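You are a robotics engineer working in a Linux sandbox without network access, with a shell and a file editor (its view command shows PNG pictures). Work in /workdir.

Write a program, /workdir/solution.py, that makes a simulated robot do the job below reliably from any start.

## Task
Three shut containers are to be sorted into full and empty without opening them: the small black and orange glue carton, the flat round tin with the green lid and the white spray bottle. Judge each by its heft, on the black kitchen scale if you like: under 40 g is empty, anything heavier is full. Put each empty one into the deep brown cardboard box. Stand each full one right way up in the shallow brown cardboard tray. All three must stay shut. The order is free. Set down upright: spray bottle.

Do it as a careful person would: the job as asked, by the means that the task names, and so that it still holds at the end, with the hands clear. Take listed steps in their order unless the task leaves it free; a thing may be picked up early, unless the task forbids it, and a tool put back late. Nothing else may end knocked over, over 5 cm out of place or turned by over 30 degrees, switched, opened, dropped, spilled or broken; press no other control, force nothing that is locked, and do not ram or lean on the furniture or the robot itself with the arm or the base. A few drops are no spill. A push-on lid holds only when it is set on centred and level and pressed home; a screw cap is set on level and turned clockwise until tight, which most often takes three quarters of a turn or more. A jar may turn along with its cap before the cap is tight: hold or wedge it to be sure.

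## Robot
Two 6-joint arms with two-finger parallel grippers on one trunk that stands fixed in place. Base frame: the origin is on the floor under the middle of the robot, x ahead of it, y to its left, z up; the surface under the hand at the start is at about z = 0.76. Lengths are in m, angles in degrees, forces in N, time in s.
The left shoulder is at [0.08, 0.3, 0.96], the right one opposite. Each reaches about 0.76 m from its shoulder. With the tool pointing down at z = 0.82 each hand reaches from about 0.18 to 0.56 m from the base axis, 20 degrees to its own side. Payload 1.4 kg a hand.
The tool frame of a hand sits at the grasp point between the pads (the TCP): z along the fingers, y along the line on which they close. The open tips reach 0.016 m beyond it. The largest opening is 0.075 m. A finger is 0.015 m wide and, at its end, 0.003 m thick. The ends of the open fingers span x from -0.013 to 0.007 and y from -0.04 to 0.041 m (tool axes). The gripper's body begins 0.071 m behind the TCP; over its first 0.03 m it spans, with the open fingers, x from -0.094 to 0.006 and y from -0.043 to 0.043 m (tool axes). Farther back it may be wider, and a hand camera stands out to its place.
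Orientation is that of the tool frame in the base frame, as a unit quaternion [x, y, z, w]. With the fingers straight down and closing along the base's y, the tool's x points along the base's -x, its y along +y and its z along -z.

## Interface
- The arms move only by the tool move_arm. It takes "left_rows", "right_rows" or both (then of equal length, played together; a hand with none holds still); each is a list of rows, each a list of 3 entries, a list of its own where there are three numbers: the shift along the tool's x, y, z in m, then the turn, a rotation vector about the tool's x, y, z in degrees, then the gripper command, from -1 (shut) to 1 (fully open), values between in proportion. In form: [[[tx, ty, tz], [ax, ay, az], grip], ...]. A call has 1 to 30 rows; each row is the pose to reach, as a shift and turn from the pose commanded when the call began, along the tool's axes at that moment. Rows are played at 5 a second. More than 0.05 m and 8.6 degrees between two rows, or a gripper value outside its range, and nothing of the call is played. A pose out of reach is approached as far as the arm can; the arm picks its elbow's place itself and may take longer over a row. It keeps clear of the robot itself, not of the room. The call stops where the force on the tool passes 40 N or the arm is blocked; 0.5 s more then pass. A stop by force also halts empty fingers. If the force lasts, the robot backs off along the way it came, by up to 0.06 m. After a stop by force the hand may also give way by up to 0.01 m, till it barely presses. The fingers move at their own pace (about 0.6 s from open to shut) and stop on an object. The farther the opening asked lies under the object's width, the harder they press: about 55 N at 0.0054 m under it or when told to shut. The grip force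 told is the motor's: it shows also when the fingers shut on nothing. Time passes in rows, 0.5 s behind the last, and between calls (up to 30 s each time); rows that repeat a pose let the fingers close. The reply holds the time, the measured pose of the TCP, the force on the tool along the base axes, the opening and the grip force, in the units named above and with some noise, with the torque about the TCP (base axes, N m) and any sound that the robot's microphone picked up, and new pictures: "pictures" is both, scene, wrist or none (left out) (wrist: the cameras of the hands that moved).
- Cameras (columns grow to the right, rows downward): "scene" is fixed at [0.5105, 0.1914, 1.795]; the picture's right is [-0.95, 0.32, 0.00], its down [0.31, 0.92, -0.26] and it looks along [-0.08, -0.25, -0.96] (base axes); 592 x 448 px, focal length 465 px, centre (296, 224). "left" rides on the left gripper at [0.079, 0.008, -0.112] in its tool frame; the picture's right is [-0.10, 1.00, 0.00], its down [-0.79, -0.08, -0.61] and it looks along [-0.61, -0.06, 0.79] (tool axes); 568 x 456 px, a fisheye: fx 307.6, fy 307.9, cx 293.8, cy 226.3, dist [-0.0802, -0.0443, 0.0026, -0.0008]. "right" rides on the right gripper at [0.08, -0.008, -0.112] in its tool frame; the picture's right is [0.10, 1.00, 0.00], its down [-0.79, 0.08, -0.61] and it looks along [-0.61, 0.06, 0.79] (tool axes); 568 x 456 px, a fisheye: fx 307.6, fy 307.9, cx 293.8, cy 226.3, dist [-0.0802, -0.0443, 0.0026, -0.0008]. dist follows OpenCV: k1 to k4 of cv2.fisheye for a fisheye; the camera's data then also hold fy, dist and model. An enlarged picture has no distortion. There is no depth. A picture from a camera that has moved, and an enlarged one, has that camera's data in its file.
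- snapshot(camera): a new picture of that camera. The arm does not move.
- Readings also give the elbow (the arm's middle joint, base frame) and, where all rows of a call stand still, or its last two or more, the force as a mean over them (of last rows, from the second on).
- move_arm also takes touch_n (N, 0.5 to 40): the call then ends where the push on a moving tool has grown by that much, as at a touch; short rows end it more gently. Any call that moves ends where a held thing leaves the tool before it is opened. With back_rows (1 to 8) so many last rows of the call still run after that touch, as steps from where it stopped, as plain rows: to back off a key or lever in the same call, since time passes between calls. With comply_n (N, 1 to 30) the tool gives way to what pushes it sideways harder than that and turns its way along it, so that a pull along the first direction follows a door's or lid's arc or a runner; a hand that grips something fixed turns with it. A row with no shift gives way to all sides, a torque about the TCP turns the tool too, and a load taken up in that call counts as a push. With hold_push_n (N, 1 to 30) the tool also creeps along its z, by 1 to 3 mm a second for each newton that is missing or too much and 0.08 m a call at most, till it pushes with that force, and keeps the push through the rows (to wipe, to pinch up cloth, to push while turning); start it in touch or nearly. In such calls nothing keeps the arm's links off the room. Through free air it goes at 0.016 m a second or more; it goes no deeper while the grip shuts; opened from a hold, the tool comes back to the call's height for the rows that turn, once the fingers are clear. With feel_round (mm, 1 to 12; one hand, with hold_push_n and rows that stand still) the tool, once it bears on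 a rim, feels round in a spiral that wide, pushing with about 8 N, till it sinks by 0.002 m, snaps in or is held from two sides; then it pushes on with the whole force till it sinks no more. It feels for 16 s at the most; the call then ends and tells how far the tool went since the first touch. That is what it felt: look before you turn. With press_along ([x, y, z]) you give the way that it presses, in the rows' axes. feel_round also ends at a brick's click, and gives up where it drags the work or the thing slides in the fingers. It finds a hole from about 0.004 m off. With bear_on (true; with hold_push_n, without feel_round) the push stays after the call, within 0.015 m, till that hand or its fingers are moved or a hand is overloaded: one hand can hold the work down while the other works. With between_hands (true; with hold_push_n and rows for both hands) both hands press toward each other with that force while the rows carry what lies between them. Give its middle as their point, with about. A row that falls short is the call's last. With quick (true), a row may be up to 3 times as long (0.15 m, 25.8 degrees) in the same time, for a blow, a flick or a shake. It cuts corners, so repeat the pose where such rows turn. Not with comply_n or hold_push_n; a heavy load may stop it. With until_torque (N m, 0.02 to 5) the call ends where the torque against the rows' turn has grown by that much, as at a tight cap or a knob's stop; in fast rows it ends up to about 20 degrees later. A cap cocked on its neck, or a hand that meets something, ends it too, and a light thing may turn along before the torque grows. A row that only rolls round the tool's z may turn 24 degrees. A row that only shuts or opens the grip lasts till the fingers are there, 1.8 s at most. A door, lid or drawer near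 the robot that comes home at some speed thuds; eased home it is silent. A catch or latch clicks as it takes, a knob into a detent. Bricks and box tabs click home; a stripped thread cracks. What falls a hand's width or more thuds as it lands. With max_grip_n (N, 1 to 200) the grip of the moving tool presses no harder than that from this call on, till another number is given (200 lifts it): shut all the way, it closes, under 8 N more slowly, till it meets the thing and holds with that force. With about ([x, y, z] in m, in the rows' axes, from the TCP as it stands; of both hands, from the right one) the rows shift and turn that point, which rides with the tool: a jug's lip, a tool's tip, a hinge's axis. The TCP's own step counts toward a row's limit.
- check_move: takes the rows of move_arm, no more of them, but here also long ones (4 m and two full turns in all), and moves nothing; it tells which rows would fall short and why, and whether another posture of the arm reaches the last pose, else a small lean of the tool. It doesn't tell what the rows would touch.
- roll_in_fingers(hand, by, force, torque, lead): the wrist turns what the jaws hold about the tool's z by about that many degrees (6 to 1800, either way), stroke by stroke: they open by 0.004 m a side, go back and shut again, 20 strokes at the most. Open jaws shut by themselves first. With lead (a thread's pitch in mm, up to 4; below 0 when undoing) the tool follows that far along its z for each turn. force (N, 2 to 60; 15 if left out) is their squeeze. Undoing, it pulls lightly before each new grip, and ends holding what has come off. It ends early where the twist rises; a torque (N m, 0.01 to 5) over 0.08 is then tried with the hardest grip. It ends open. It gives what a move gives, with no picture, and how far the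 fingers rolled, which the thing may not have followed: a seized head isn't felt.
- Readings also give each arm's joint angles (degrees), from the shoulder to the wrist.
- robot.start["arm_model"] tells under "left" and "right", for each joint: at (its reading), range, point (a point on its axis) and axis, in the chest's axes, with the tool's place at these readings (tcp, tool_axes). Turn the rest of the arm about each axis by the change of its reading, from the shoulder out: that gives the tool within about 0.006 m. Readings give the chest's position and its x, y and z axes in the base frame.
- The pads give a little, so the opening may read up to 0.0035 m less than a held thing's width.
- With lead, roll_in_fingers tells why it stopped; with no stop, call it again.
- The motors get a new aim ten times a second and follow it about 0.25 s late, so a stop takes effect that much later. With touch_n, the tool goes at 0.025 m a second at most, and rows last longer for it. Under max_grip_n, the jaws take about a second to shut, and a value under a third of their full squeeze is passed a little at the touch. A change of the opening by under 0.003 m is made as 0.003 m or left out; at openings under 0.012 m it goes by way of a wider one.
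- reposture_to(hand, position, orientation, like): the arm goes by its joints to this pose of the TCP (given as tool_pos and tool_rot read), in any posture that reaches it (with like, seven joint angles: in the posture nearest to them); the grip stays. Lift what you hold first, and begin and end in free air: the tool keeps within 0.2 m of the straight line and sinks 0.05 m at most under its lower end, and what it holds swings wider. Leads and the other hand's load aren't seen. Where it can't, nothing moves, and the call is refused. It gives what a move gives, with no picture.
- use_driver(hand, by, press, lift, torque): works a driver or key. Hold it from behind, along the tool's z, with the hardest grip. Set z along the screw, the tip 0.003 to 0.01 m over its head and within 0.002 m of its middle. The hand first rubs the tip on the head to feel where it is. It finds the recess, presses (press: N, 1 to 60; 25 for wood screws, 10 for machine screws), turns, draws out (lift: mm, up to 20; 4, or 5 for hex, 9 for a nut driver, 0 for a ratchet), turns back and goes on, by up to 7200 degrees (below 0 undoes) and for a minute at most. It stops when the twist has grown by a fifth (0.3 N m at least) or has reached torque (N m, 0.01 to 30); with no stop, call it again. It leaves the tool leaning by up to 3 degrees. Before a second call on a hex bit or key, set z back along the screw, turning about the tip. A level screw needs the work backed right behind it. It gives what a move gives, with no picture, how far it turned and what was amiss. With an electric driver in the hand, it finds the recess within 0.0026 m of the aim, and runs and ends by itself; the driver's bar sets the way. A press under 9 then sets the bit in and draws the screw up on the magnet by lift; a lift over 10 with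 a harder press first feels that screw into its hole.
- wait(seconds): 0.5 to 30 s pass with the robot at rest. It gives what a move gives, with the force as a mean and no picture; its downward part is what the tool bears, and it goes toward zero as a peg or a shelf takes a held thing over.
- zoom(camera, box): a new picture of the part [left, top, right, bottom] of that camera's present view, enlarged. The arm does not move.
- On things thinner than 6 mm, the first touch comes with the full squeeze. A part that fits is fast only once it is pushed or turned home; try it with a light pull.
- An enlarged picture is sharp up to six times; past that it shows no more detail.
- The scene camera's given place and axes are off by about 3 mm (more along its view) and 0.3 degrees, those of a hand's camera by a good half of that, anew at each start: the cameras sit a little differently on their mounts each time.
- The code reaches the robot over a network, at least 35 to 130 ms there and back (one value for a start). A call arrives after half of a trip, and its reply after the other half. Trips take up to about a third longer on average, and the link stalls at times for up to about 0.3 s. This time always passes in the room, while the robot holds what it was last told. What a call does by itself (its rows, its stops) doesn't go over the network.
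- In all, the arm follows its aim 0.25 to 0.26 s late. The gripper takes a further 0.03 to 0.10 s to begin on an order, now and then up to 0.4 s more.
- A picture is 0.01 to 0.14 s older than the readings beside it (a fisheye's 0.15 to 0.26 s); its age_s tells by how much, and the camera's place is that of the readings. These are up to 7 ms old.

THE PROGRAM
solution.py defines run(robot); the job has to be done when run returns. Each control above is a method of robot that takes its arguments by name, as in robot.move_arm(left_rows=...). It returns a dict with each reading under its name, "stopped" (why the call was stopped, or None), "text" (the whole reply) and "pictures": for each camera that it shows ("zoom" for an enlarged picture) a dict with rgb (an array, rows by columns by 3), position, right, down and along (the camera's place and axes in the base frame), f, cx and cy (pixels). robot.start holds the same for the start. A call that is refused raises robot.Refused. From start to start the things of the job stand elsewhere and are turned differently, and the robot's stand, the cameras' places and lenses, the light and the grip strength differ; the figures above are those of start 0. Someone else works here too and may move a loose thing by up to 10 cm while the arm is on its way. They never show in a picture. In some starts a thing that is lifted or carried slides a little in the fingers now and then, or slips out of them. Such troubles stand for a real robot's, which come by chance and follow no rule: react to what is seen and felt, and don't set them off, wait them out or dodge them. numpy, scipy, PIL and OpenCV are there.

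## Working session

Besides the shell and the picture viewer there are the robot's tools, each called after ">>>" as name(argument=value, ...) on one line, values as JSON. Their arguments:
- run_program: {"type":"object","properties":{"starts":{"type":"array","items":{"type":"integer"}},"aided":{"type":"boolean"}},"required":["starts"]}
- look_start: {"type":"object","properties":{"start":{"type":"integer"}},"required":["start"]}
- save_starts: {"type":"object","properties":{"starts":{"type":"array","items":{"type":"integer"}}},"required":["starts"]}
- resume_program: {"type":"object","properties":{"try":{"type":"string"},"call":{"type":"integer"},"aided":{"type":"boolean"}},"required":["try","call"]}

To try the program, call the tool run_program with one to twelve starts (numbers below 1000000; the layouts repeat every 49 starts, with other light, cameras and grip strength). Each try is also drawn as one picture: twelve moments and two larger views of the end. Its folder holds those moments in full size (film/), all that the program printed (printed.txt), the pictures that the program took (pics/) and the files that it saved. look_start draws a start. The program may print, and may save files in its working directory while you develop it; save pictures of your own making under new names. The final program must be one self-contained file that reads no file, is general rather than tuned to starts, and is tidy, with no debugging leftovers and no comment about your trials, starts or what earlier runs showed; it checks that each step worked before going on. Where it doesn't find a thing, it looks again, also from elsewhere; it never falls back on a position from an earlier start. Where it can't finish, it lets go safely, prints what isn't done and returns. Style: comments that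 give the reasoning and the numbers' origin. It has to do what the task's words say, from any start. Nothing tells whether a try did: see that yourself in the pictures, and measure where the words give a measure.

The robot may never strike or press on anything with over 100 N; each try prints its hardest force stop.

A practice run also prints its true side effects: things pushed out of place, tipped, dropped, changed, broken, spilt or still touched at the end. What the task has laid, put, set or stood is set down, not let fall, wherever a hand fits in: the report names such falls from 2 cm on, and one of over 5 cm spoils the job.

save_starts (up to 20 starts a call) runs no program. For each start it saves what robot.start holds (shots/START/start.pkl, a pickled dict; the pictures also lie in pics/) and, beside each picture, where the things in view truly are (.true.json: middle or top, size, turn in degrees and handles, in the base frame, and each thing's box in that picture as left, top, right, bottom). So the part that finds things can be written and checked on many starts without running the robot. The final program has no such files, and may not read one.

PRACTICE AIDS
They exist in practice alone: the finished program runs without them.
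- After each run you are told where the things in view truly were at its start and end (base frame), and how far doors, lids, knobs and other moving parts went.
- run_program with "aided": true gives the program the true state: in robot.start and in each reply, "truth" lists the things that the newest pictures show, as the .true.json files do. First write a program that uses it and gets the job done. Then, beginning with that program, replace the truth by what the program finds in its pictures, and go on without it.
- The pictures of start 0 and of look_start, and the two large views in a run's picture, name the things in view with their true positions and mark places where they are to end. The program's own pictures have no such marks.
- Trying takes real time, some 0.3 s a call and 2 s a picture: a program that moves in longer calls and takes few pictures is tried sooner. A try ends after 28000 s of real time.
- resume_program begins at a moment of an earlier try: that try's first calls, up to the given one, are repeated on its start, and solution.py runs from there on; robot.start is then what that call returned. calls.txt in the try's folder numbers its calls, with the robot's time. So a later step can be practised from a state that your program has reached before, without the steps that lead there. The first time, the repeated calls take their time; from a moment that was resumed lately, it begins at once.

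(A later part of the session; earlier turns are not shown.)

```bash
cd /workdir; cat src/50_job.py
```

```text
# ---------------------------------------------------------------------------------------------
# The job
# ---------------------------------------------------------------------------------------------

# Metres a row (at 5 rows a second). The soft arm swings wide of a fast path by centimetres.
FAST, CARRYING, SLOW = 0.04, 0.02, 0.008
SURELY_HEAVY = 2.5                 # N: well over both 40 g and what the joints' friction can feign
PAYLOAD = 13.7                     # N, from the robot's description
MOST_STEPS = 45                    # ample for weighing and passing on all three, and for mishaps


class Job:
    def __init__(self, robot):
        self.robot, self.ready = robot, False
        self.arms = [Arm(robot, name) for name in SIDES]
        self.things = {}
        self.planner = Planner(self.things)
        self.lookout = Lookout(robot, self.arms, self.planner)
        self.goals = {}                # "box" or "tray" for each container that has been judged
        # Only the bottle is large enough to be felt, so only it is first taken towards the tray.
        self.too_light_to_feel = {"carton", "tin"}
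        self.weighed_as_it_lies = set()
        self.fallen = set()            # wherever these have landed, they have yet to be set down

    # -- What is to be done ---------------------------------------------------------------------

    def stands_in(self, name):
        fixture = name in self.things and self.planner.under(self.things[name].place)
        return fixture.name if fixture else None

    def undone(self):
        return [name for name in CONTAINERS
                if name in self.fallen or name not in self.goals or self.stands_in(name) != self.next_goal(name)]

    def next_goal(self, name):
        if name in self.things and self.things[name].shape is UPTURNED_TIN:
            return "upright"
        return self.goals.get(name, "scale" if name in self.too_light_to_feel else "tray")

    def nearest_arm(self, place):
        return min(self.arms, key=lambda arm: norm(place - arm_base(arm.side)))

    # -- Moving the empty hand ------------------------------------------------------------------

    def travel(self, arm, path):
        """Follow a route, the slower the nearer it comes to anything."""
        room = self.planner.clearance(arm, path, arm.gap)
        arm.follow(path, np.clip(0.5 * minimum_filter1d(room, 9), 0.012, FAST))

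    def let_go(self, arm):
        """Open the fingers and back off."""
        if arm.grasp:
            grasp, name, arm.grasp = arm.grasp, arm.grasp.held.name, None
            self.things[name] = self.planner.settled(grasp.thing_at(arm.pose()))
            self.weighed_as_it_lies.discard(name)
            if grasp.slipped:
                self.fallen.add(name)
                self.lookout.dropped.add(name)
                self.lookout.lose(name)
            arm.open(grasp.release)
            arm.way_out = grasp.backed_off(arm.pose())
        if arm.way_out is not None:
            way_out, arm.way_out = arm.way_out, None
            arm.go(way_out, SLOW)

    def withdraw(self, arm):
        """Park out of the scene camera's way."""
        self.let_go(arm)
        if norm(arm.joints - PARKED) > rad(5):
            self.planner.keep_off(MARGINS[-1][0], MARGINS[0][1])      # tight if need be, but wide of the bottle
            path = self.planner.route(arm, PARKED)
            if path is None:
                arm.go(raised(arm.pose(), 0.03), SLOW)
                raise Trouble(f"the {arm.name} arm finds no way out")
            self.travel(arm, path)
            arm.grip = 1.0
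            arm.anchor(PARKED)
        if arm.gap < WIDE_OPEN - 0.002:
            arm.open(WIDE_OPEN)

    def visit(self, arm, place, distance, headings=(0, 20, -20, 45, -45)):
        """Bring the hand's camera to where it sees this place; False if there is no way."""
        self.planner.keep_off(*MARGINS[0])
        path = self.planner.vantage(arm, np.array(place), distance, headings)
        if path is not None:
            self.travel(arm, path)
        return path is not None

    def get_ready(self):
        """Clear the scene camera's view, find the things, and let each arm learn its errors."""
        for arm in self.arms:
            # Up first, since the hands may start just over a box and nothing has been seen yet.
            arm.anchor(arm.joints)
            if arm.tcp[2] < TABLE + 0.2:
                arm.go(arm.pose() + [-0.03, 0, 0.07, 0, 0], CARRYING)
            arm.follow(np.linspace(arm.joints, PARKED, 20), FAST)
            arm.anchor(PARKED)
        self.lookout.survey()
        for arm in self.arms:
            # Far first, where much is in view; then nearer and turned, to tell the errors apart.
            for place, distance, headings in (((0.48, 0.15 * arm.side), 0.36, (0, 20, -20)),
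                                              ((0.48, 0.3 * arm.side), 0.3, (30, 45, -30, 0)),
                                              ((0.52, 0.05 * arm.side), 0.3, (-30, -45, 30, 0))):
                if self.visit(arm, (*place, TABLE), distance, headings):
                    self.lookout.look(arm)
            self.withdraw(arm)
        self.ready = True

    def look_around(self):
        """Search with the hands' cameras for what the scene camera doesn't show."""
        likely = [thing for thing in self.planner.missed[::-1] if thing.name not in self.things]
        likely += [self.things[name] for name in ("box",) if name in self.things]      # it hides the most
        places = [thing.place for thing in likely]
        places += [np.array([x, y, TABLE]) for x in (0.5, 0.65, 0.35) for y in (-0.5, -0.25, 0, 0.25, 0.45)]
        for k, place in enumerate(places):
            missing, arm = [name for name in SHAPES if name not in self.things], self.nearest_arm(place)
            if missing and all(norm(place - earlier) > 0.05 for earlier in places[:k]):
                self.withdraw(next(other for other in self.arms if other is not arm))
                if self.visit(arm, place, 0.34):
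                    self.lookout.search(arm.name, self.lookout.look(arm), missing)
        for arm in self.arms:
            self.withdraw(arm)

    def confirm(self, name):
        """See with a hand's camera, from another side if need be, that a sighting is the thing itself."""
        place = self.things[name].place
        nearest = self.nearest_arm(place)
        for arm in sorted(self.arms, key=lambda arm: arm is not nearest):
            for headings in ((0, 20, -20), (45, 30), (-45, -30)):
                if name in self.planner.unconfirmed and self.visit(arm, place, 0.32, headings):
                    self.lookout.look(arm, name)
            self.withdraw(arm)
        if name in self.planner.unconfirmed:
            self.lookout.refute(name)

    def weigh(self, name):
        """Judge what lies on the scale; from other sides too if glare or a shadow spoils the display."""
        self.weighed_as_it_lies.add(name)       # if this fails, it is set down anew before the next try
        display = self.things["scale"].world([DISPLAY_X + 0.02, 0, 0.018])
        arm = self.nearest_arm(display)
        for distance, headings in ((0.25, (0, 15, -15)), (0.23, (35, 50, 25)),
                                   (0.23, (-35, -50, -25)), (0.32, (0, 20))):
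            if self.visit(arm, display, distance, headings):
                grams = self.lookout.read_scale(arm)
                self.lookout.look(arm, name)
                if grams and self.stands_in(name) == "scale":
                    self.goals[name] = "box" if grams < EMPTY_BELOW else "tray"
                    print(f"The {name} weighs {grams} g.")
                    return
        self.lookout.lose(name)
        raise Trouble(f"the scale shows no weight for the {name}")

    # -- Taking and setting down ----------------------------------------------------------------

    def aim(self, arm, grasp, planned):
        """Shift the grasp to where the hand's camera sees the thing, unless that needs a new plan."""
        self.lookout.look(arm, planned.name)
        grasp.follow(self.things[planned.name])
        if norm(grasp.taken.place - planned.place) > 0.02:
            raise Trouble(f"the {planned.name} has been moved")
        if grasp.taken.shape is not planned.shape:
            raise Trouble(f"the {planned.name} lies the other way up")
        arm.way_out = grasp.pose + grasp.back

    def take(self, arm, grasp):
        name, planned = grasp.taken.name, grasp.taken
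        self.planner.tried.append((name, grasp.pose))
        self.travel(arm, grasp.route)
        if grasp.gap < WIDE_OPEN:
            arm.open(grasp.gap)
        # Look from the end of the route and once more half way in, just short of the thing.
        self.aim(arm, grasp, planned)
        arm.go(grasp.pose + grasp.back, SLOW)
        arm.go(grasp.pose + grasp.back / 2, SLOW, within=0.003, tries=1)
        self.aim(arm, grasp, planned)
        arm.go(grasp.pose + grasp.back / 2, SLOW, within=0.003, tries=2)
        miss = arm.go(grasp.pose, SLOW, within=0.003, tries=2)
        if norm(miss) > 0.008:
            raise Trouble(f"the hand can't get round the {name}")
        arm.shut(GRIP_FORCE[name])
        # The pads give by up to 3.5 mm, and a thing that sits askew keeps them a little wider.
        if abs(arm.gap - grasp.width) > 0.007:
            arm.open(grasp.gap)
            raise Trouble(f"the fingers haven't closed on the {name}")
        grasp.closed_at(arm.pose())
        arm.grasp, arm.way_out = grasp, None

    def lift(self, arm):
        """Take up the weight by degrees, so that the arm neither sags nor drags the thing, and heft it."""
        start, name = arm.grasp.pose, arm.grasp.held.name
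        miss = arm.go(raised(start, 0.012), SLOW)
        while miss[2] < -0.007:
            if arm.load > PAYLOAD:
                arm.relax()
                self.let_go(arm)
                raise Trouble(f"the {name} doesn't come up")
            arm.bear(arm.load + 1)
            arm.creep(arm.joints_for(raised(start, 0.008)))
            miss = arm.pose()[:3] - raised(start, 0.012)[:3]
        weight = arm.heft()
        arm.bear(weight if weight > SURELY_HEAVY else 0.0)
        if weight <= SURELY_HEAVY:
            self.too_light_to_feel.add(name)
        elif name not in self.goals:
            self.goals[name] = "tray"
            print(f"The {name} weighs about {weight / 0.00981:.0f} g.")

    def plan_delivery(self, arm, goals):
        """(goal, pose, way) for the first of these (goal, test of the spot) that can be reached."""
        here, grasp = arm.pose(), arm.grasp
        for goal, then in [*goals, ("table", None)]:
            for margins in MARGINS:
                self.planner.keep_off(*margins)
                if goal in self.things or goal not in FIXTURES:
                    delivery = self.planner.delivery(arm, grasp, here, goal, then)
                    if delivery:
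                        return goal, *delivery[1:]
        # With no other place for it, it goes back the way it came.
        return "table", grasp.pose, arm.way_to(here, np.r_[grasp.pose[:2], here[2], grasp.pose[3:]])

    def bring(self, arm, goals):
        """Carry the held thing to over its place, making sure that this is still as it was."""
        name = arm.grasp.held.name
        for _ in range(4):
            goal, pose, way = self.plan_delivery(arm, goals)
            if arm.load:        # what is tall and heavy topples from a small fall
                way = self.planner.lowered(arm, arm.grasp, way)
            arm.follow(arm.joints_for(np.vstack([arm.way_to(arm.pose(), way[0])[1:], way[1:]])), CARRYING)
            before = dict(self.things)
            self.lookout.survey()
            if goal in self.things and name != "bottle":      # the bottle fills the hand camera's view
                self.lookout.look(arm, goal)
            moved = [other for other, thing in before.items() if other != name and (
                other not in self.things or norm(self.things[other].place - thing.place) > 0.008)]
            if not moved:
                return carried_along(pose, before[goal], self.things[goal]) if goal in FIXTURES else pose
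        raise Trouble("the things keep moving")

    def lower(self, arm, pose):
        """Let the held thing down until it stands, and return by how much that is too high."""
        if not arm.load:
            # Aim a little under the surface: the soft arm then rests the thing on it with about 1 N.
            return arm.go(raised(pose, -0.005), 0.005)[2] - 0.005
        # A heavy thing is felt to stand once 1.5 N of its weight have left the hand.
        weight, top = arm.heft(), arm.pose()[2] - pose[2]
        steps = arm.joints_for(raised(pose, np.arange(top - 0.005, -0.045, -0.005)))
        for joints in steps[~np.isnan(steps).any(axis=1)]:
            arm.creep(joints, learning=0)
            if arm.heft() < weight - 1.5:
                break
        return arm.pose()[2] - pose[2]

    def set_down(self, arm, pose):
        name = arm.grasp.held.name
        arm.go(np.r_[pose[:2], arm.pose()[2], pose[3:]], SLOW, within=0.003, tries=2)
        arm.go(raised(pose, 0.02 if arm.load else 0.012), SLOW, within=0.004, tries=1)
        if self.lower(arm, pose) > 0.018:
            self.planner.tried.append(("spot", pose))
            arm.go(raised(pose, 0.06), SLOW)
            raise Trouble(f"the {name} has met something on its way down")
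        arm.relax()
        tipped = arm.grasp.pose[4] - pose[4] > TIP_OVER / 2
        self.let_go(arm)
        # It counts as set down only once it has been seen standing where it was put.
        self.fallen.add(name)
        if tipped:
            self.lookout.lose(name)
        else:
            self.lookout.look(arm, name)
            self.fallen.discard(name)

    def move_next(self):
        """Move one container on: what lies on the scale first, the bottle that could tip last."""
        on_scale = [name for name in CONTAINERS if self.stands_in(name) == "scale"]
        names = sorted(self.undone(), key=lambda name: name not in on_scale)
        for margins, name in itertools.product(MARGINS, names):
            self.planner.keep_off(*margins)
            goal = self.next_goal(name)
            occupied = goal == "scale" and any(other != name for other in on_scale)
            if name in self.things and (goal in self.things or goal not in FIXTURES) and not occupied:
                plan = self.planner.plan(self.arms, self.things[name], goal)
                if plan:
                    arm, grasp, first_goal, then = plan
                    self.take(arm, grasp)
                    self.lift(arm)
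                    if self.next_goal(name) != goal:      # its heft has decided otherwise
                        first_goal, then = self.next_goal(name), None
                    self.set_down(arm, self.bring(arm, [(first_goal, then)]))
                    return True
        return False

    def step(self):
        """One step from a fresh look. False when nothing more is to be done, or can be."""
        if not self.ready:
            self.get_ready()
        for arm in self.arms:
            if arm.holds():
                self.set_down(arm, self.bring(arm, [(self.next_goal(arm.grasp.held.name), None)]))
            self.let_go(arm)
        for name in CONTAINERS:
            if self.stands_in(name) == "scale" and name not in {*self.goals, *self.weighed_as_it_lies}:
                self.weigh(name)
        for arm in self.arms:
            self.withdraw(arm)
        self.lookout.survey()
        if len(self.things) < len(SHAPES):
            self.look_around()
        while self.planner.unconfirmed:
            self.confirm(min(self.planner.unconfirmed))
        return self.move_next()

    def give_up(self, arm):
        """Put back what the hand still holds, and get it clear."""
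        if arm.holds():
            self.set_down(arm, self.bring(arm, []))
        self.withdraw(arm)

    def attempt(self, action, *arguments):
        """What the action returns, or True (there is more to do) if it runs into trouble."""
        try:
            return action(*arguments)
        except (Trouble, self.robot.Refused) as trouble:
            print(f"Trying again: {trouble}.")
            return True

    def work(self):
        for _ in range(MOST_STEPS):
            if not self.attempt(self.step):
                break
        for arm in self.arms:
            for _ in range(3):
                if not self.attempt(self.give_up, arm):
                    break
        undone = self.undone()
        print(f"Not done: the {', the '.join(undone)}." if undone else "All three are sorted.")


def run(robot):
    Job(robot).work()
```

```bash
cd /workdir; cat src/40_plan.py
```

```text
# ---------------------------------------------------------------------------------------------
# Planning
# ---------------------------------------------------------------------------------------------

FIXTURES = ("box", "tray", "scale")
CONTAINERS = ("carton", "tin", "bottle")
# The carton is light card and gets little; the full bottle hangs on friction alone and gets all.
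GRIP_FORCE = {"carton": 8, "tin": 22, "bottle": 70}
CLUTTER_HEIGHT = 0.08              # other things on the table (card holders, cups) are lower
CARRY_MARGIN = 0.018               # the place of a thing in hand is known to a centimetre or so
SKIM = 0.013                       # a carry this close over the bare table still clears it
# By its height and width an upturned tin topples right way up once it is tipped by 74 degrees.
# Just over the table the hand can lean 45 degrees either way, which leaves little more than that.
TIP_OVER = rad(85)
TRUNK = [Thing(name, [0, 0, 0], 0, Shape([Part(block(*size))])) for name, size in
         (("chest", (-0.08, 0.15, -0.385, 0.385, 0.8, 0.9)), ("mast", (-0.03, 0.09, -0.05, 0.05, 0.9, 1.8)))]
# How widely to keep off things, in the order in which it is tried: a factor on all margins, and
# extra berths. The bottle tips at under a newton; the box's rim would only flex at a graze.
MARGINS = ((1, {"bottle": 0.01}), (0.5, {"bottle": 0.01}), (0.5, {}), (0.2, {}), (0.2, {"box": -0.005}))


def carried_along(pose, before, after):
    """A pose that keeps its place relative to a thing whose known place has changed."""
    return np.r_[after.world(before.local(pose[:3])), pose[3] + wrap(after.yaw - before.yaw), pose[4]]


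class Grasp:
    """A way to take a thing: the pose, the way there, the openings, and how the thing then hangs."""

    def __init__(self, thing, spot, tips, heading, tilt, width, gap, cost, square=True, deeper=0.0):
        """The fingertips reach down to `tips` over the thing's foot, either side of `spot` in it.

        `square`: the pads close on flat sides, which turns the thing into line with them.
        """
        axes = pose_axes(np.array([0, 0, 0, heading, tilt]))
        pad = axes @ [-0.003, 0, 0.009] - deeper * turn(2, heading)[:, 0]
        lowest = (finger_outline(0)[0][:4] @ axes[2]).min()
        tcp = thing.world([*spot, tips]) - [pad[0], pad[1], lowest]
        self.pose = np.r_[tcp, heading, tilt]
        # Flat things are taken from straight above, a tall one along the fingers but never from below.
        self.back = np.r_[np.maximum(-0.075 * axes[:, 2], [-1, -1, 0]) if tips > 0.1 else 0.06 * UP, 0, 0]
        self.width, self.gap, self.cost, self.square = width, gap, cost, square
        self.release = min(gap, width + (0.035 if tips > 0.1 else 0.012))
        yaw = thing.yaw - heading
        aligned = np.pi * round(yaw / np.pi) if square else yaw
        offset = turn(2, -heading) @ (thing.world([*spot, 0]) - tcp) - turn(2, aligned) @ [*spot, 0]
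        self.held = Thing(thing.name, offset, aligned, thing.shape)
        self.taken, self.route, self.slipped = thing, None, False
        self.swing = 0.9 * deeper      # held beyond its axis, a tall thing swings its foot out that far

    def follow(self, thing):
        """Shift the grasp to the thing as it has been seen anew."""
        self.back[:3] = turn(2, thing.yaw - self.taken.yaw) @ self.back[:3]
        self.pose, self.taken = carried_along(self.pose, self.taken, thing), thing

    def closed_at(self, pose):
        """The fingers centre the thing between them, but the rest of a miss stays in the hold."""
        miss = (pose - self.pose)[:3] @ turn(2, self.pose[3])
        self.held, self.pose = self.held.moved([self.swing - miss[0], 0, -miss[2]]), pose

    def backed_off(self, pose):
        """Where the opened hand goes from this pose to get clear of the thing."""
        return pose + np.r_[turn(2, pose[3] - self.pose[3]) @ self.back[:3], 0, 0]

    def thing_at(self, pose):
        return Thing(self.held.name, pose[:3] + turn(2, pose[3]) @ self.held.place,
                     pose[3] + self.held.yaw, self.held.shape)

    def pose_for(self, places, headings):
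        """The poses that put the held thing at these places."""
        return np.c_[places - turn(2, headings) @ self.held.place, headings,
                     np.full(len(headings), self.pose[4])]

    def held_points(self):
        """Points all over the held thing, in the tool frame."""
        return self.held.world(self.held.shape.skin) @ turn(1, np.pi - self.pose[4])


def grasps_for(thing, side):
    """Ways to take a thing, with a cost that prefers a forgiving grasp and an easy posture."""
    bearing = np.arctan2(*(thing.place - arm_base(side))[1::-1])
    around = bearing + rad(np.arange(-100, 101, 10))
    if thing.name == "carton":
        # High up and across its width: that leaves the hand's wide part above the deep box's rim.
        for flip, tilt, gap in itertools.product((0, np.pi), range(-30, 51, 10), (WIDE_OPEN, 0.052)):
            yield Grasp(thing, (-0.002, 0), 0.009, thing.yaw + flip, rad(tilt), 0.034, gap,
                        abs(tilt) / 50 + (gap < WIDE_OPEN))
    elif thing.name == "tin":
        # The lid is wider than the body, so the pads must come down over its skirt.
        for heading, tilt in itertools.product(around, (10, 18, 25, 31, 38, 45)):
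            yield Grasp(thing, (0, 0), 0.003, heading, rad(tilt), 0.066, WIDE_OPEN,
                        abs(heading - bearing) + abs(tilt - 25) / 50, square=False)
    else:
        # By the head's flat sides, over the neck and well behind the trigger: it then hangs plumb.
        for flip, skew, tilt, deeper in itertools.product((0, np.pi), (0, -10, 10, -20, 20, -28, 28),
                                                          (35, 48, 60, 75, 88), (0.008, 0)):
            yield Grasp(thing, (0, 0), 0.234, thing.yaw + flip + rad(skew), rad(tilt), 0.024, WIDE_OPEN,
                        abs(skew) / 12 + abs(tilt - 60) / 50 + 0.3 * (not deeper), deeper=deeper)
        # Where the arm can't line up with the head, the round collar can be taken from the side.
        # Pointing a little upwards keeps the fingers' sloping backs under the head's tail.
        for heading, tilt, gap in itertools.product(around, (100, 110), (0.075, 0.06, 0.05)):
            yield Grasp(thing, (0, 0), 0.191, heading, rad(tilt), 0.0324, gap, 4 - 10 * gap, square=False)


def strain(joints):
    """A cost for postures near the joints' limits, where corrections would run out of room."""
    spare = np.minimum(joints - JOINT_LOW, JOINT_HIGH - joints).min(axis=(-1, -2))
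    return np.maximum(0, 1 - spare / rad(20)) ** 2 * 3


class Planner:
    """Collision-free moves among the known things."""

    def __init__(self, things):
        self.things = things
        self.first_seen = {}
        self.care, self.berths = MARGINS[0]
        self.random = np.random.default_rng(0)
        self.tried = []                # (name, pose) of the grasps begun, ("spot", pose) of blocked set-downs
        self.missed = []               # things, as they were last known before they went missing
        self.unconfirmed = set()       # names of things that may yet prove to be mere likenesses

    def keep_off(self, care, berths):
        """Choose how widely the plans from now on keep off things (see MARGINS)."""
        self.care, self.berths = care, berths

    def last_known(self):
        return {thing.name: thing for thing in [*self.missed, *self.things.values()]}

    def chart(self):
        """Only the ground between the job's things is known to be table, and free of clutter."""
        sure = {name: thing for name, thing in self.things.items() if name not in self.unconfirmed}
        self.first_seen = sure | self.first_seen
        things = [*self.first_seen.values(), *({thing.name: thing for thing in self.missed} | sure).values()]
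        footprints = [thing.world(thing.shape.corners)[:, :2] for thing in things]
        self.free = ConvexHull(np.vstack([*footprints, (0, 0.7), (0, -0.7), (0.15, 0)])).equations
        if things:      # a box may overhang the table's edge, but its middle can't
            self.resting = np.vstack([thing.place + ring(0.025, 0.025, 0, count=8) for thing in things])[:, :2]
            self.table = ConvexHull(self.resting).equations

    def under(self, place):
        """The fixture that a thing at this place stands in or on, or None."""
        for name in FIXTURES:
            fixture = self.things.get(name)
            if fixture and np.all(abs(fixture.local(place)[:2]) < fixture.shape.corners.max(axis=0)[:2]):
                return fixture
        return None

    def level(self, place):
        fixture = self.under(place)
        return TABLE + (fixture.shape.parts[0].corners[:, 2].max() if fixture else 0)

    def settled(self, thing):
        """The thing as it would stand on what is under it."""
        return thing.moved((self.level(thing.place) - thing.place[2]) * UP)

    def clearance(self, arm, joints, gap, grasp=None, ground=None, ignore=None):
        """For each row of joints, how far the arm and what it holds keep from everything.

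        `ground` is the place at which the hand works: there the fingertips and the held thing
        may come down to the surface.
        """
        balls = hand_balls(gap)
        low = balls[:, 2] > 0
        slack = np.full(len(balls), 0.07)       # the things are sure to have a hand's room about them
        if grasp:
            held = grasp.held_points()
            balls = np.vstack([balls, np.c_[held, np.zeros(len(held))]])
            low, slack = np.r_[low, np.ones(len(held), bool)], np.r_[slack, np.full(len(held), 0.025)]
            ignore = grasp.held.name
        shape = joints.shape[:-1]
        joints = joints.reshape(-1, 6)
        result = np.full(len(joints), -1.0)
        valid = ~np.isnan(joints).any(axis=1)
        tcp, axes, links = arm.truly(joints[valid])
        forearm = links[:, 1:2] + (links[:, 2:3] - links[:, 1:2]) * np.linspace(0.4, 1, 5)[:, None]
        points = np.concatenate([tcp[:, None] + balls[:, :3] @ np.swapaxes(axes, 1, 2),
                                 forearm, links[:, 3:]], axis=1)
        radius = np.r_[balls[:, 3], np.full(7, 0.045)]
        low, slack = np.r_[low, np.zeros(7, bool)], np.r_[slack, np.full(7, 0.07)]
        support = None if ground is None else self.under(ground)
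        room = points[..., 2] - (TABLE if ground is None else self.level(ground) - 0.1 * low)
        room = np.minimum(room, np.maximum(points[..., 2] - TABLE - CLUTTER_HEIGHT,
                                           inside_by(self.free, points) + slack))
        for thing in [*TRUNK, *self.last_known().values()]:      # what is missing may still be there
            if thing.name != ignore:
                berth = np.maximum(self.berths.get(thing.name, 0), -radius)
                room = np.minimum(room, thing.distance(points, bare=thing is support) - berth)
        result[valid] = (room - radius).min(axis=1)
        return result.reshape(shape)

    def route(self, arm, goal):
        """A joint path for the empty hand, with as wide a margin as there is one with."""
        paths = (self.grow_route(arm, goal, 0.025 * care) for care in (1, 0.5, 0.2) if care >= self.care)
        return next((path for path in paths if path is not None), None)

    def grow_route(self, arm, goal, margin):
        """Free ways grow from both ends towards random postures until they meet."""
        ends = np.array([arm.joints, goal])
        end_room, end_tcp = self.clearance(arm, ends, arm.gap), forward(arm.side, ends)[0]

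        def free_part(a, b):
            path = np.linspace(a, b, 2 + int(abs(b - a).max() / rad(2)))
            # Near its ends the path need only be as free as the ends themselves.
            away = norm(forward(arm.side, path)[0][:, None] - end_tcp, axis=2)
            need = np.minimum(margin, (end_room - 0.003 + 0.15 * away).min(axis=1))
            blocked = self.clearance(arm, path, arm.gap) < need
            return (path[:int(0.7 * blocked.argmax())], False) if blocked.any() else (path, True)

        high = np.array([np.r_[q[0], PARKED[1:3], q[3:]] for q in ends])
        aims = [ends.mean(axis=0), (ends + high).mean(axis=0) / 2, high[1], high[0]]
        for k in range(150):
            towards_high = ends[k % 2] + self.random.random() * (high[k % 2] - ends[k % 2])
            aims.append(np.clip(towards_high + self.random.normal(0, 0.25, 6), JOINT_LOW, JOINT_HIGH))
        trees = [[ends[:1]], [ends[1:]]]
        for aim in aims:
            met = True
            for tree in trees:
                way = min(tree, key=lambda way: norm(way[-1] - aim))
                more, arrived = free_part(way[-1], aim)
                tree.append(np.vstack([way, more]))
                met &= arrived
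            if met:
                path = np.vstack([trees[0][-1], trees[1][-1][::-1]])
                for _ in range(12):                   # cut off detours
                    i, j = np.sort(self.random.choice(len(path), 2, replace=False))
                    cut, arrived = free_part(path[i], path[j])
                    path = np.vstack([path[:i], cut, path[j + 1:]]) if arrived else path
                return path
        return None

    def vantage(self, arm, target, distance, headings=(0, 20, -20, 45, -45), margin=0.03):
        """A path to where the hand's camera sees the target from that far, beyond the fingertips."""
        bearing = np.arctan2(*(target - arm_base(arm.side))[1::-1])
        for heading, tilt in itertools.product(headings, (5, 15, 25, 35, 45)):
            pose = np.r_[0, 0, 0, bearing + rad(heading), rad(tilt)]
            # 18 degrees off the tool's axis the camera has the widest free view.
            seen = LENS + distance * np.array([-np.sin(rad(18)), 0, np.cos(rad(18))])
            pose[:3] = target - pose_axes(pose) @ seen
            joints = arm.joints_for(pose)
            if self.clearance(arm, joints, arm.gap) > margin:
                path = self.route(arm, joints)
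                if path is not None:
                    return path
        return None

    def failures(self, name, poses):
        """How often about the same poses have been tried before, evidently in vain."""
        return sum((norm(poses[..., :3] - pose[:3], axis=-1) < 0.02)
                   & (norm(wrap(poses[..., 3:] - pose[3:]), axis=-1) < rad(15))
                   for other, pose in self.tried if other == name)

    def takes(self, arm, thing):
        """The grasps that this arm can make, best first."""
        grasps, result = list(grasps_for(thing, arm.side)), []
        ways = arm.joints_for(np.array([[g.pose + share * g.back for share in np.linspace(0, 1, 5)]
                                        + [raised(g.pose, 0.03)] for g in grasps]))
        for grasp, joints in zip(grasps, ways):
            failures = self.failures(thing.name, grasp.pose)
            # The elbow is straight at 14 degrees; near there its friction reads as a large force.
            if np.isnan(joints).any() or joints[:, 2].min() < rad(21 + 9 * self.care) or failures >= 3:
                continue
            room = self.clearance(arm, joints, grasp.gap, ground=thing.place, ignore=thing.name).min()
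            # The thing itself: with open fingers on the way in, and with nearly shut ones.
            checks = [(grasp.gap, share) for share in np.linspace(0, 0.6, 6)]
            checks += [] if grasp.square else [(grasp.width + 0.006, 0)]
            fits = min((thing.distance((grasp.pose + share * grasp.back)[:3]
                                       + hand_balls(gap)[:, :3] @ pose_axes(grasp.pose).T)
                        - hand_balls(gap)[:, 3]).min() for gap, share in checks)
            if room > 0.007 * self.care and fits > 0.002:
                lens = (grasp.pose + grasp.back / 2)[:3] + pose_axes(grasp.pose) @ LENS
                blind = any(other.hides(grasp.pose[None, :3], lens)[0]
                            for other in self.things.values() if other.name != thing.name)
                grasp.cost += (100 * max(0, 0.02 - room) + 200 * max(0, 0.004 - fits) + strain(joints)
                               + failures + 2 * blind)
                result.append(grasp)
        return sorted(result, key=lambda grasp: grasp.cost)

    def spots(self, arm, grasp, goal):
        """Poses that set the held thing down at the goal, and how much each is disliked."""
        if goal not in FIXTURES:
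            places = np.array([(x, y, TABLE) for x in np.arange(0.25, 0.7, 0.03)
                               for y in np.arange(-0.3, 0.31, 0.03)])
            places = places[(inside_by(self.table, places) > 0.01) & [not self.under(p) for p in places]]
            costs = 8 * norm(places[:, :2] - [0.42, 0], axis=1)       # both arms reach there with ease
            headings = rad(np.arange(0, 360, 20))
        else:
            fixture = self.things[goal]
            xs, ys = {"scale": ((0, 0.015, 0.03), (-0.02, 0, 0.02)), "box": ((-0.03, 0, 0.03), (0,)),
                      "tray": (np.arange(-0.07, 0.071, 0.01), (-0.028, 0, 0.028))}[goal]
            # Where the hand doesn't fit down into the box, it lets go as near to the floor as it can.
            zs = (0,) if goal != "box" else (0, 0.015) if self.care > 0.2 else (0, 0.015, 0.028, 0.04)
            local = np.array(list(itertools.product(xs, ys, zs)))
            places = fixture.world(local) + (self.level(fixture.place) - TABLE) * UP
            costs = abs(local) @ [5, 10, 400]
            if goal == "tray":      # at one end, to leave room; a tall thing at the far one
                farther = norm(places[:, :2], axis=1) - norm(fixture.place[:2])
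                costs -= 25 * abs(local[:, 0]) + 60 * (grasp.held.shape.height - 0.05) * farther
            headings = fixture.yaw - grasp.held.yaw + rad(np.arange(0, 360, 15))
        count = len(places)
        places, costs = np.repeat(places, len(headings), axis=0), np.repeat(costs, len(headings))
        poses = grasp.pose_for(places, np.tile(headings, count))
        if goal in FIXTURES:        # wholly within the walls, or on the platform and clear of the display
            foot = grasp.held.world(grasp.held.shape.corners[grasp.held.shape.corners[:, 2] < 0.03])
            foot = fixture.local(poses[:, None, :3] + foot @ np.swapaxes(turn(2, poses[:, 3]), 1, 2))
            most = fixture.shape.corners.max(axis=0)[:2] - (0.005 if goal == "scale" else 0.008)
            least = [DISPLAY_X + 0.026, -most[1]] if goal == "scale" else -most
            on = np.all((foot[..., :2] > least) & (foot[..., :2] < most), axis=(1, 2))
            poses, costs = poses[on], costs[on]
        if goal == "upright":       # on its rim, from where it falls 35 mm onwards
            poses[:, :3] -= 0.018 * turn(2, poses[:, 3])[..., 0]
            poses[:, 4] -= TIP_OVER
            poses[:, 2] = TABLE - (grasp.held_points() @ pose_axes(poses)[:, 2].T).min(axis=0)
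        return poses, costs

    def carry(self, arm, grasp, start, end):
        """The lowest way from one pose to another: up, across over the table, and down."""
        foot = -grasp.held.place[2]
        margin = CARRY_MARGIN * self.care / 3
        across = unit((end - start)[1::-1] * [-1, 1])
        # What slips should land on the table, whose edge faces the robot.
        edge = min(start[0], end[0], self.resting[:, 0].min()) - 0.005 - 0.2 * (1 - self.care)
        # The first height clears the tray's rim by 3 cm, the third the box's.
        for height in TABLE + foot + np.array([0.056, 0.08, 0.112, 0.14, 0.18]):
            up, over = (np.r_[pose[:2], height, pose[3:]] for pose in (start, end))
            if np.isnan(arm.joints_for(up)).any():      # at full stretch it can only rise by coming nearer
                up[:2] += 0.35 * (height - start[2]) * unit(arm_base(arm.side)[:2] - start[:2])
                rise = arm.joints_for(arm.way_to(start, up)[1:])
                if self.clearance(arm, rise, grasp.width, grasp, grasp.thing_at(start).place).min() < margin:
                    continue
            if np.isnan(arm.joints_for(np.vstack([arm.way_to(start, up), arm.way_to(over, end)]))).any():
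                continue
            # Beside a wall the ends may be tight, but they must be free above what is below them.
            corners = np.array([up, over, raised(up, -0.012), raised(over, -0.012)])
            ends = self.clearance(arm, arm.joints_for(corners), grasp.width, grasp)
            if ends[:2].min() < margin or ends.min() < 0:
                continue
            for aside in (0, 0.04, -0.04, 0.08, -0.08, 0.13, -0.13, 0.19, -0.19):
                way = arm.way_to(up, over)
                way[:, :2] += np.outer(np.sin(np.linspace(0, np.pi, len(way))), aside * across)
                joints = arm.joints_for(way)
                if np.isnan(joints).any() or abs(np.diff(joints, axis=0)).max() > 0.35 or way[:, 0].min() < edge:
                    continue
                need = np.minimum(*(ends[k] - 0.002 + 0.2 * norm((way - way[-k])[:, :2], axis=1) for k in (0, 1)))
                need = np.minimum(CARRY_MARGIN, need)       # a graze on the way could hook a light box
                if all(np.all(self.clearance(arm, joints[rows], grasp.width, grasp) >= need[rows])
                       for rows in (np.s_[2::5], np.s_[:])):      # a coarse pass first saves time
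                    return way
        return None

    def lowered(self, arm, grasp, way):
        """The same way, but at each point only as high as what lies near it calls for."""
        foot = grasp.thing_at(way[0]).place
        drops = np.arange(0, max(foot[2] - TABLE - SKIM, 0.001), 0.003)
        trials = arm.joints_for(raised(way[:, None], -drops))
        room = self.clearance(arm, trials, grasp.width, grasp, ground=np.zeros(3))
        # 6 mm more than the usual margin allow for a thing that has slid in the fingers.
        free = room > np.minimum(CARRY_MARGIN + 0.006, room[:, :1]) - 0.002
        drop = drops[np.cumprod(free, axis=1).sum(axis=1) - 1]
        apart = norm(way[:, None, :2] - way[:, :2], axis=2)
        return raised(way, -(drop + 0.8 * apart).min(axis=1))        # rising in time, at about 40 degrees

    def delivery(self, arm, grasp, start, goal, then=None):
        """Where and by which way to set the held thing down: (cost, pose, way across), or None.

        `then` can turn a spot down by the thing as it would stand there.
        """
        poses, costs = self.spots(arm, grasp, goal)
        stages = [raised(poses, dz) for dz in (0, 0.02, 0.045)] + [poses + grasp.back]
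        joints = arm.joints_for(np.stack(stages, axis=1))
        costs = costs + strain(joints) + 0.3 * abs(joints[:, 0, 5] - arm.joints_for(start, 1)[5])
        costs = costs + 3 * self.failures("spot", poses)
        able = np.argsort(costs)[:min(400, np.isfinite(costs).sum())]       # NaN is sorted last
        if not len(able):
            return None
        poses, joints, costs = poses[able], joints[able], costs[able]
        ground = grasp.thing_at(poses[0]).place
        room = np.minimum(self.clearance(arm, joints[:, :3], grasp.release, grasp, ground).min(axis=1),
                          self.clearance(arm, joints[:, 3], grasp.release, None, ground, grasp.held.name))
        wanted = 0.035 if goal == "table" else 0.02
        costs += 200 * np.maximum(0, wanted - room)
        order = [k for k in np.argsort(costs) if room[k] > 0.005 * self.care]
        for k in order[:2] + order[2:60:6]:
            way = self.carry(arm, grasp, start, poses[k])
            if way is not None and (then is None or then(grasp.thing_at(poses[k]))):
                return costs[k] + 10 * (way[0, 2] - poses[k, 2]), poses[k], way
        return None

    def transfer(self, arm, thing, goal, then=None, choices=3):
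        """The best grasp by which this arm can bring a thing to the goal: (cost, grasp), or None."""
        plans, tried = [], set()
        for grasp in self.takes(arm, thing):
            # Grasps that hold the thing alike can be delivered alike.
            kind = (grasp.pose[4], grasp.width, round(np.cos(grasp.held.yaw), 1) * (thing.shape.period > 0))
            if kind not in tried:
                tried.add(kind)
                delivery = self.delivery(arm, grasp, grasp.pose, goal, then)
                grasp.route = delivery and self.route(arm, arm.joints_for(grasp.pose + grasp.back))
                if grasp.route is not None:
                    plans.append((grasp.cost + delivery[0], grasp))
                if len(plans) == choices:
                    break
        return min(plans, key=lambda plan: plan[0], default=None)

    def onward(self, arm, goal):
        """A test of whether that arm could take a thing on to the goal from where it is set down."""
        answers = {}

        def test(thing):
            key = (*thing.place.round(2), round(thing.yaw, 1) * (thing.shape.period > 0))
            if key not in answers and sum(not a for a in answers.values()) < 6:    # else it's hopeless
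                answers[key] = self.transfer(arm, thing, goal, choices=1) is not None
            return answers.get(key, False)
        return test

    def plan(self, arms, thing, goal):
        """(arm, grasp, goal, then) of the next move: to the goal, or to within the other arm's reach."""
        direct = [(plan, arm) for arm in arms if (plan := self.transfer(arm, thing, goal))]
        if direct:
            (_, grasp), arm = min(direct, key=lambda option: option[0][0])
            return arm, grasp, goal, None
        finisher = min(arms, key=lambda arm: norm(self.things.get(goal, thing).place - arm_base(arm.side)))
        for arm in sorted(arms, key=lambda arm: arm is finisher):
            plan = self.transfer(arm, thing, "table", self.onward(finisher, goal), choices=1)
            if plan:
                return arm, plan[1], "table", self.onward(finisher, goal)
        return None
```

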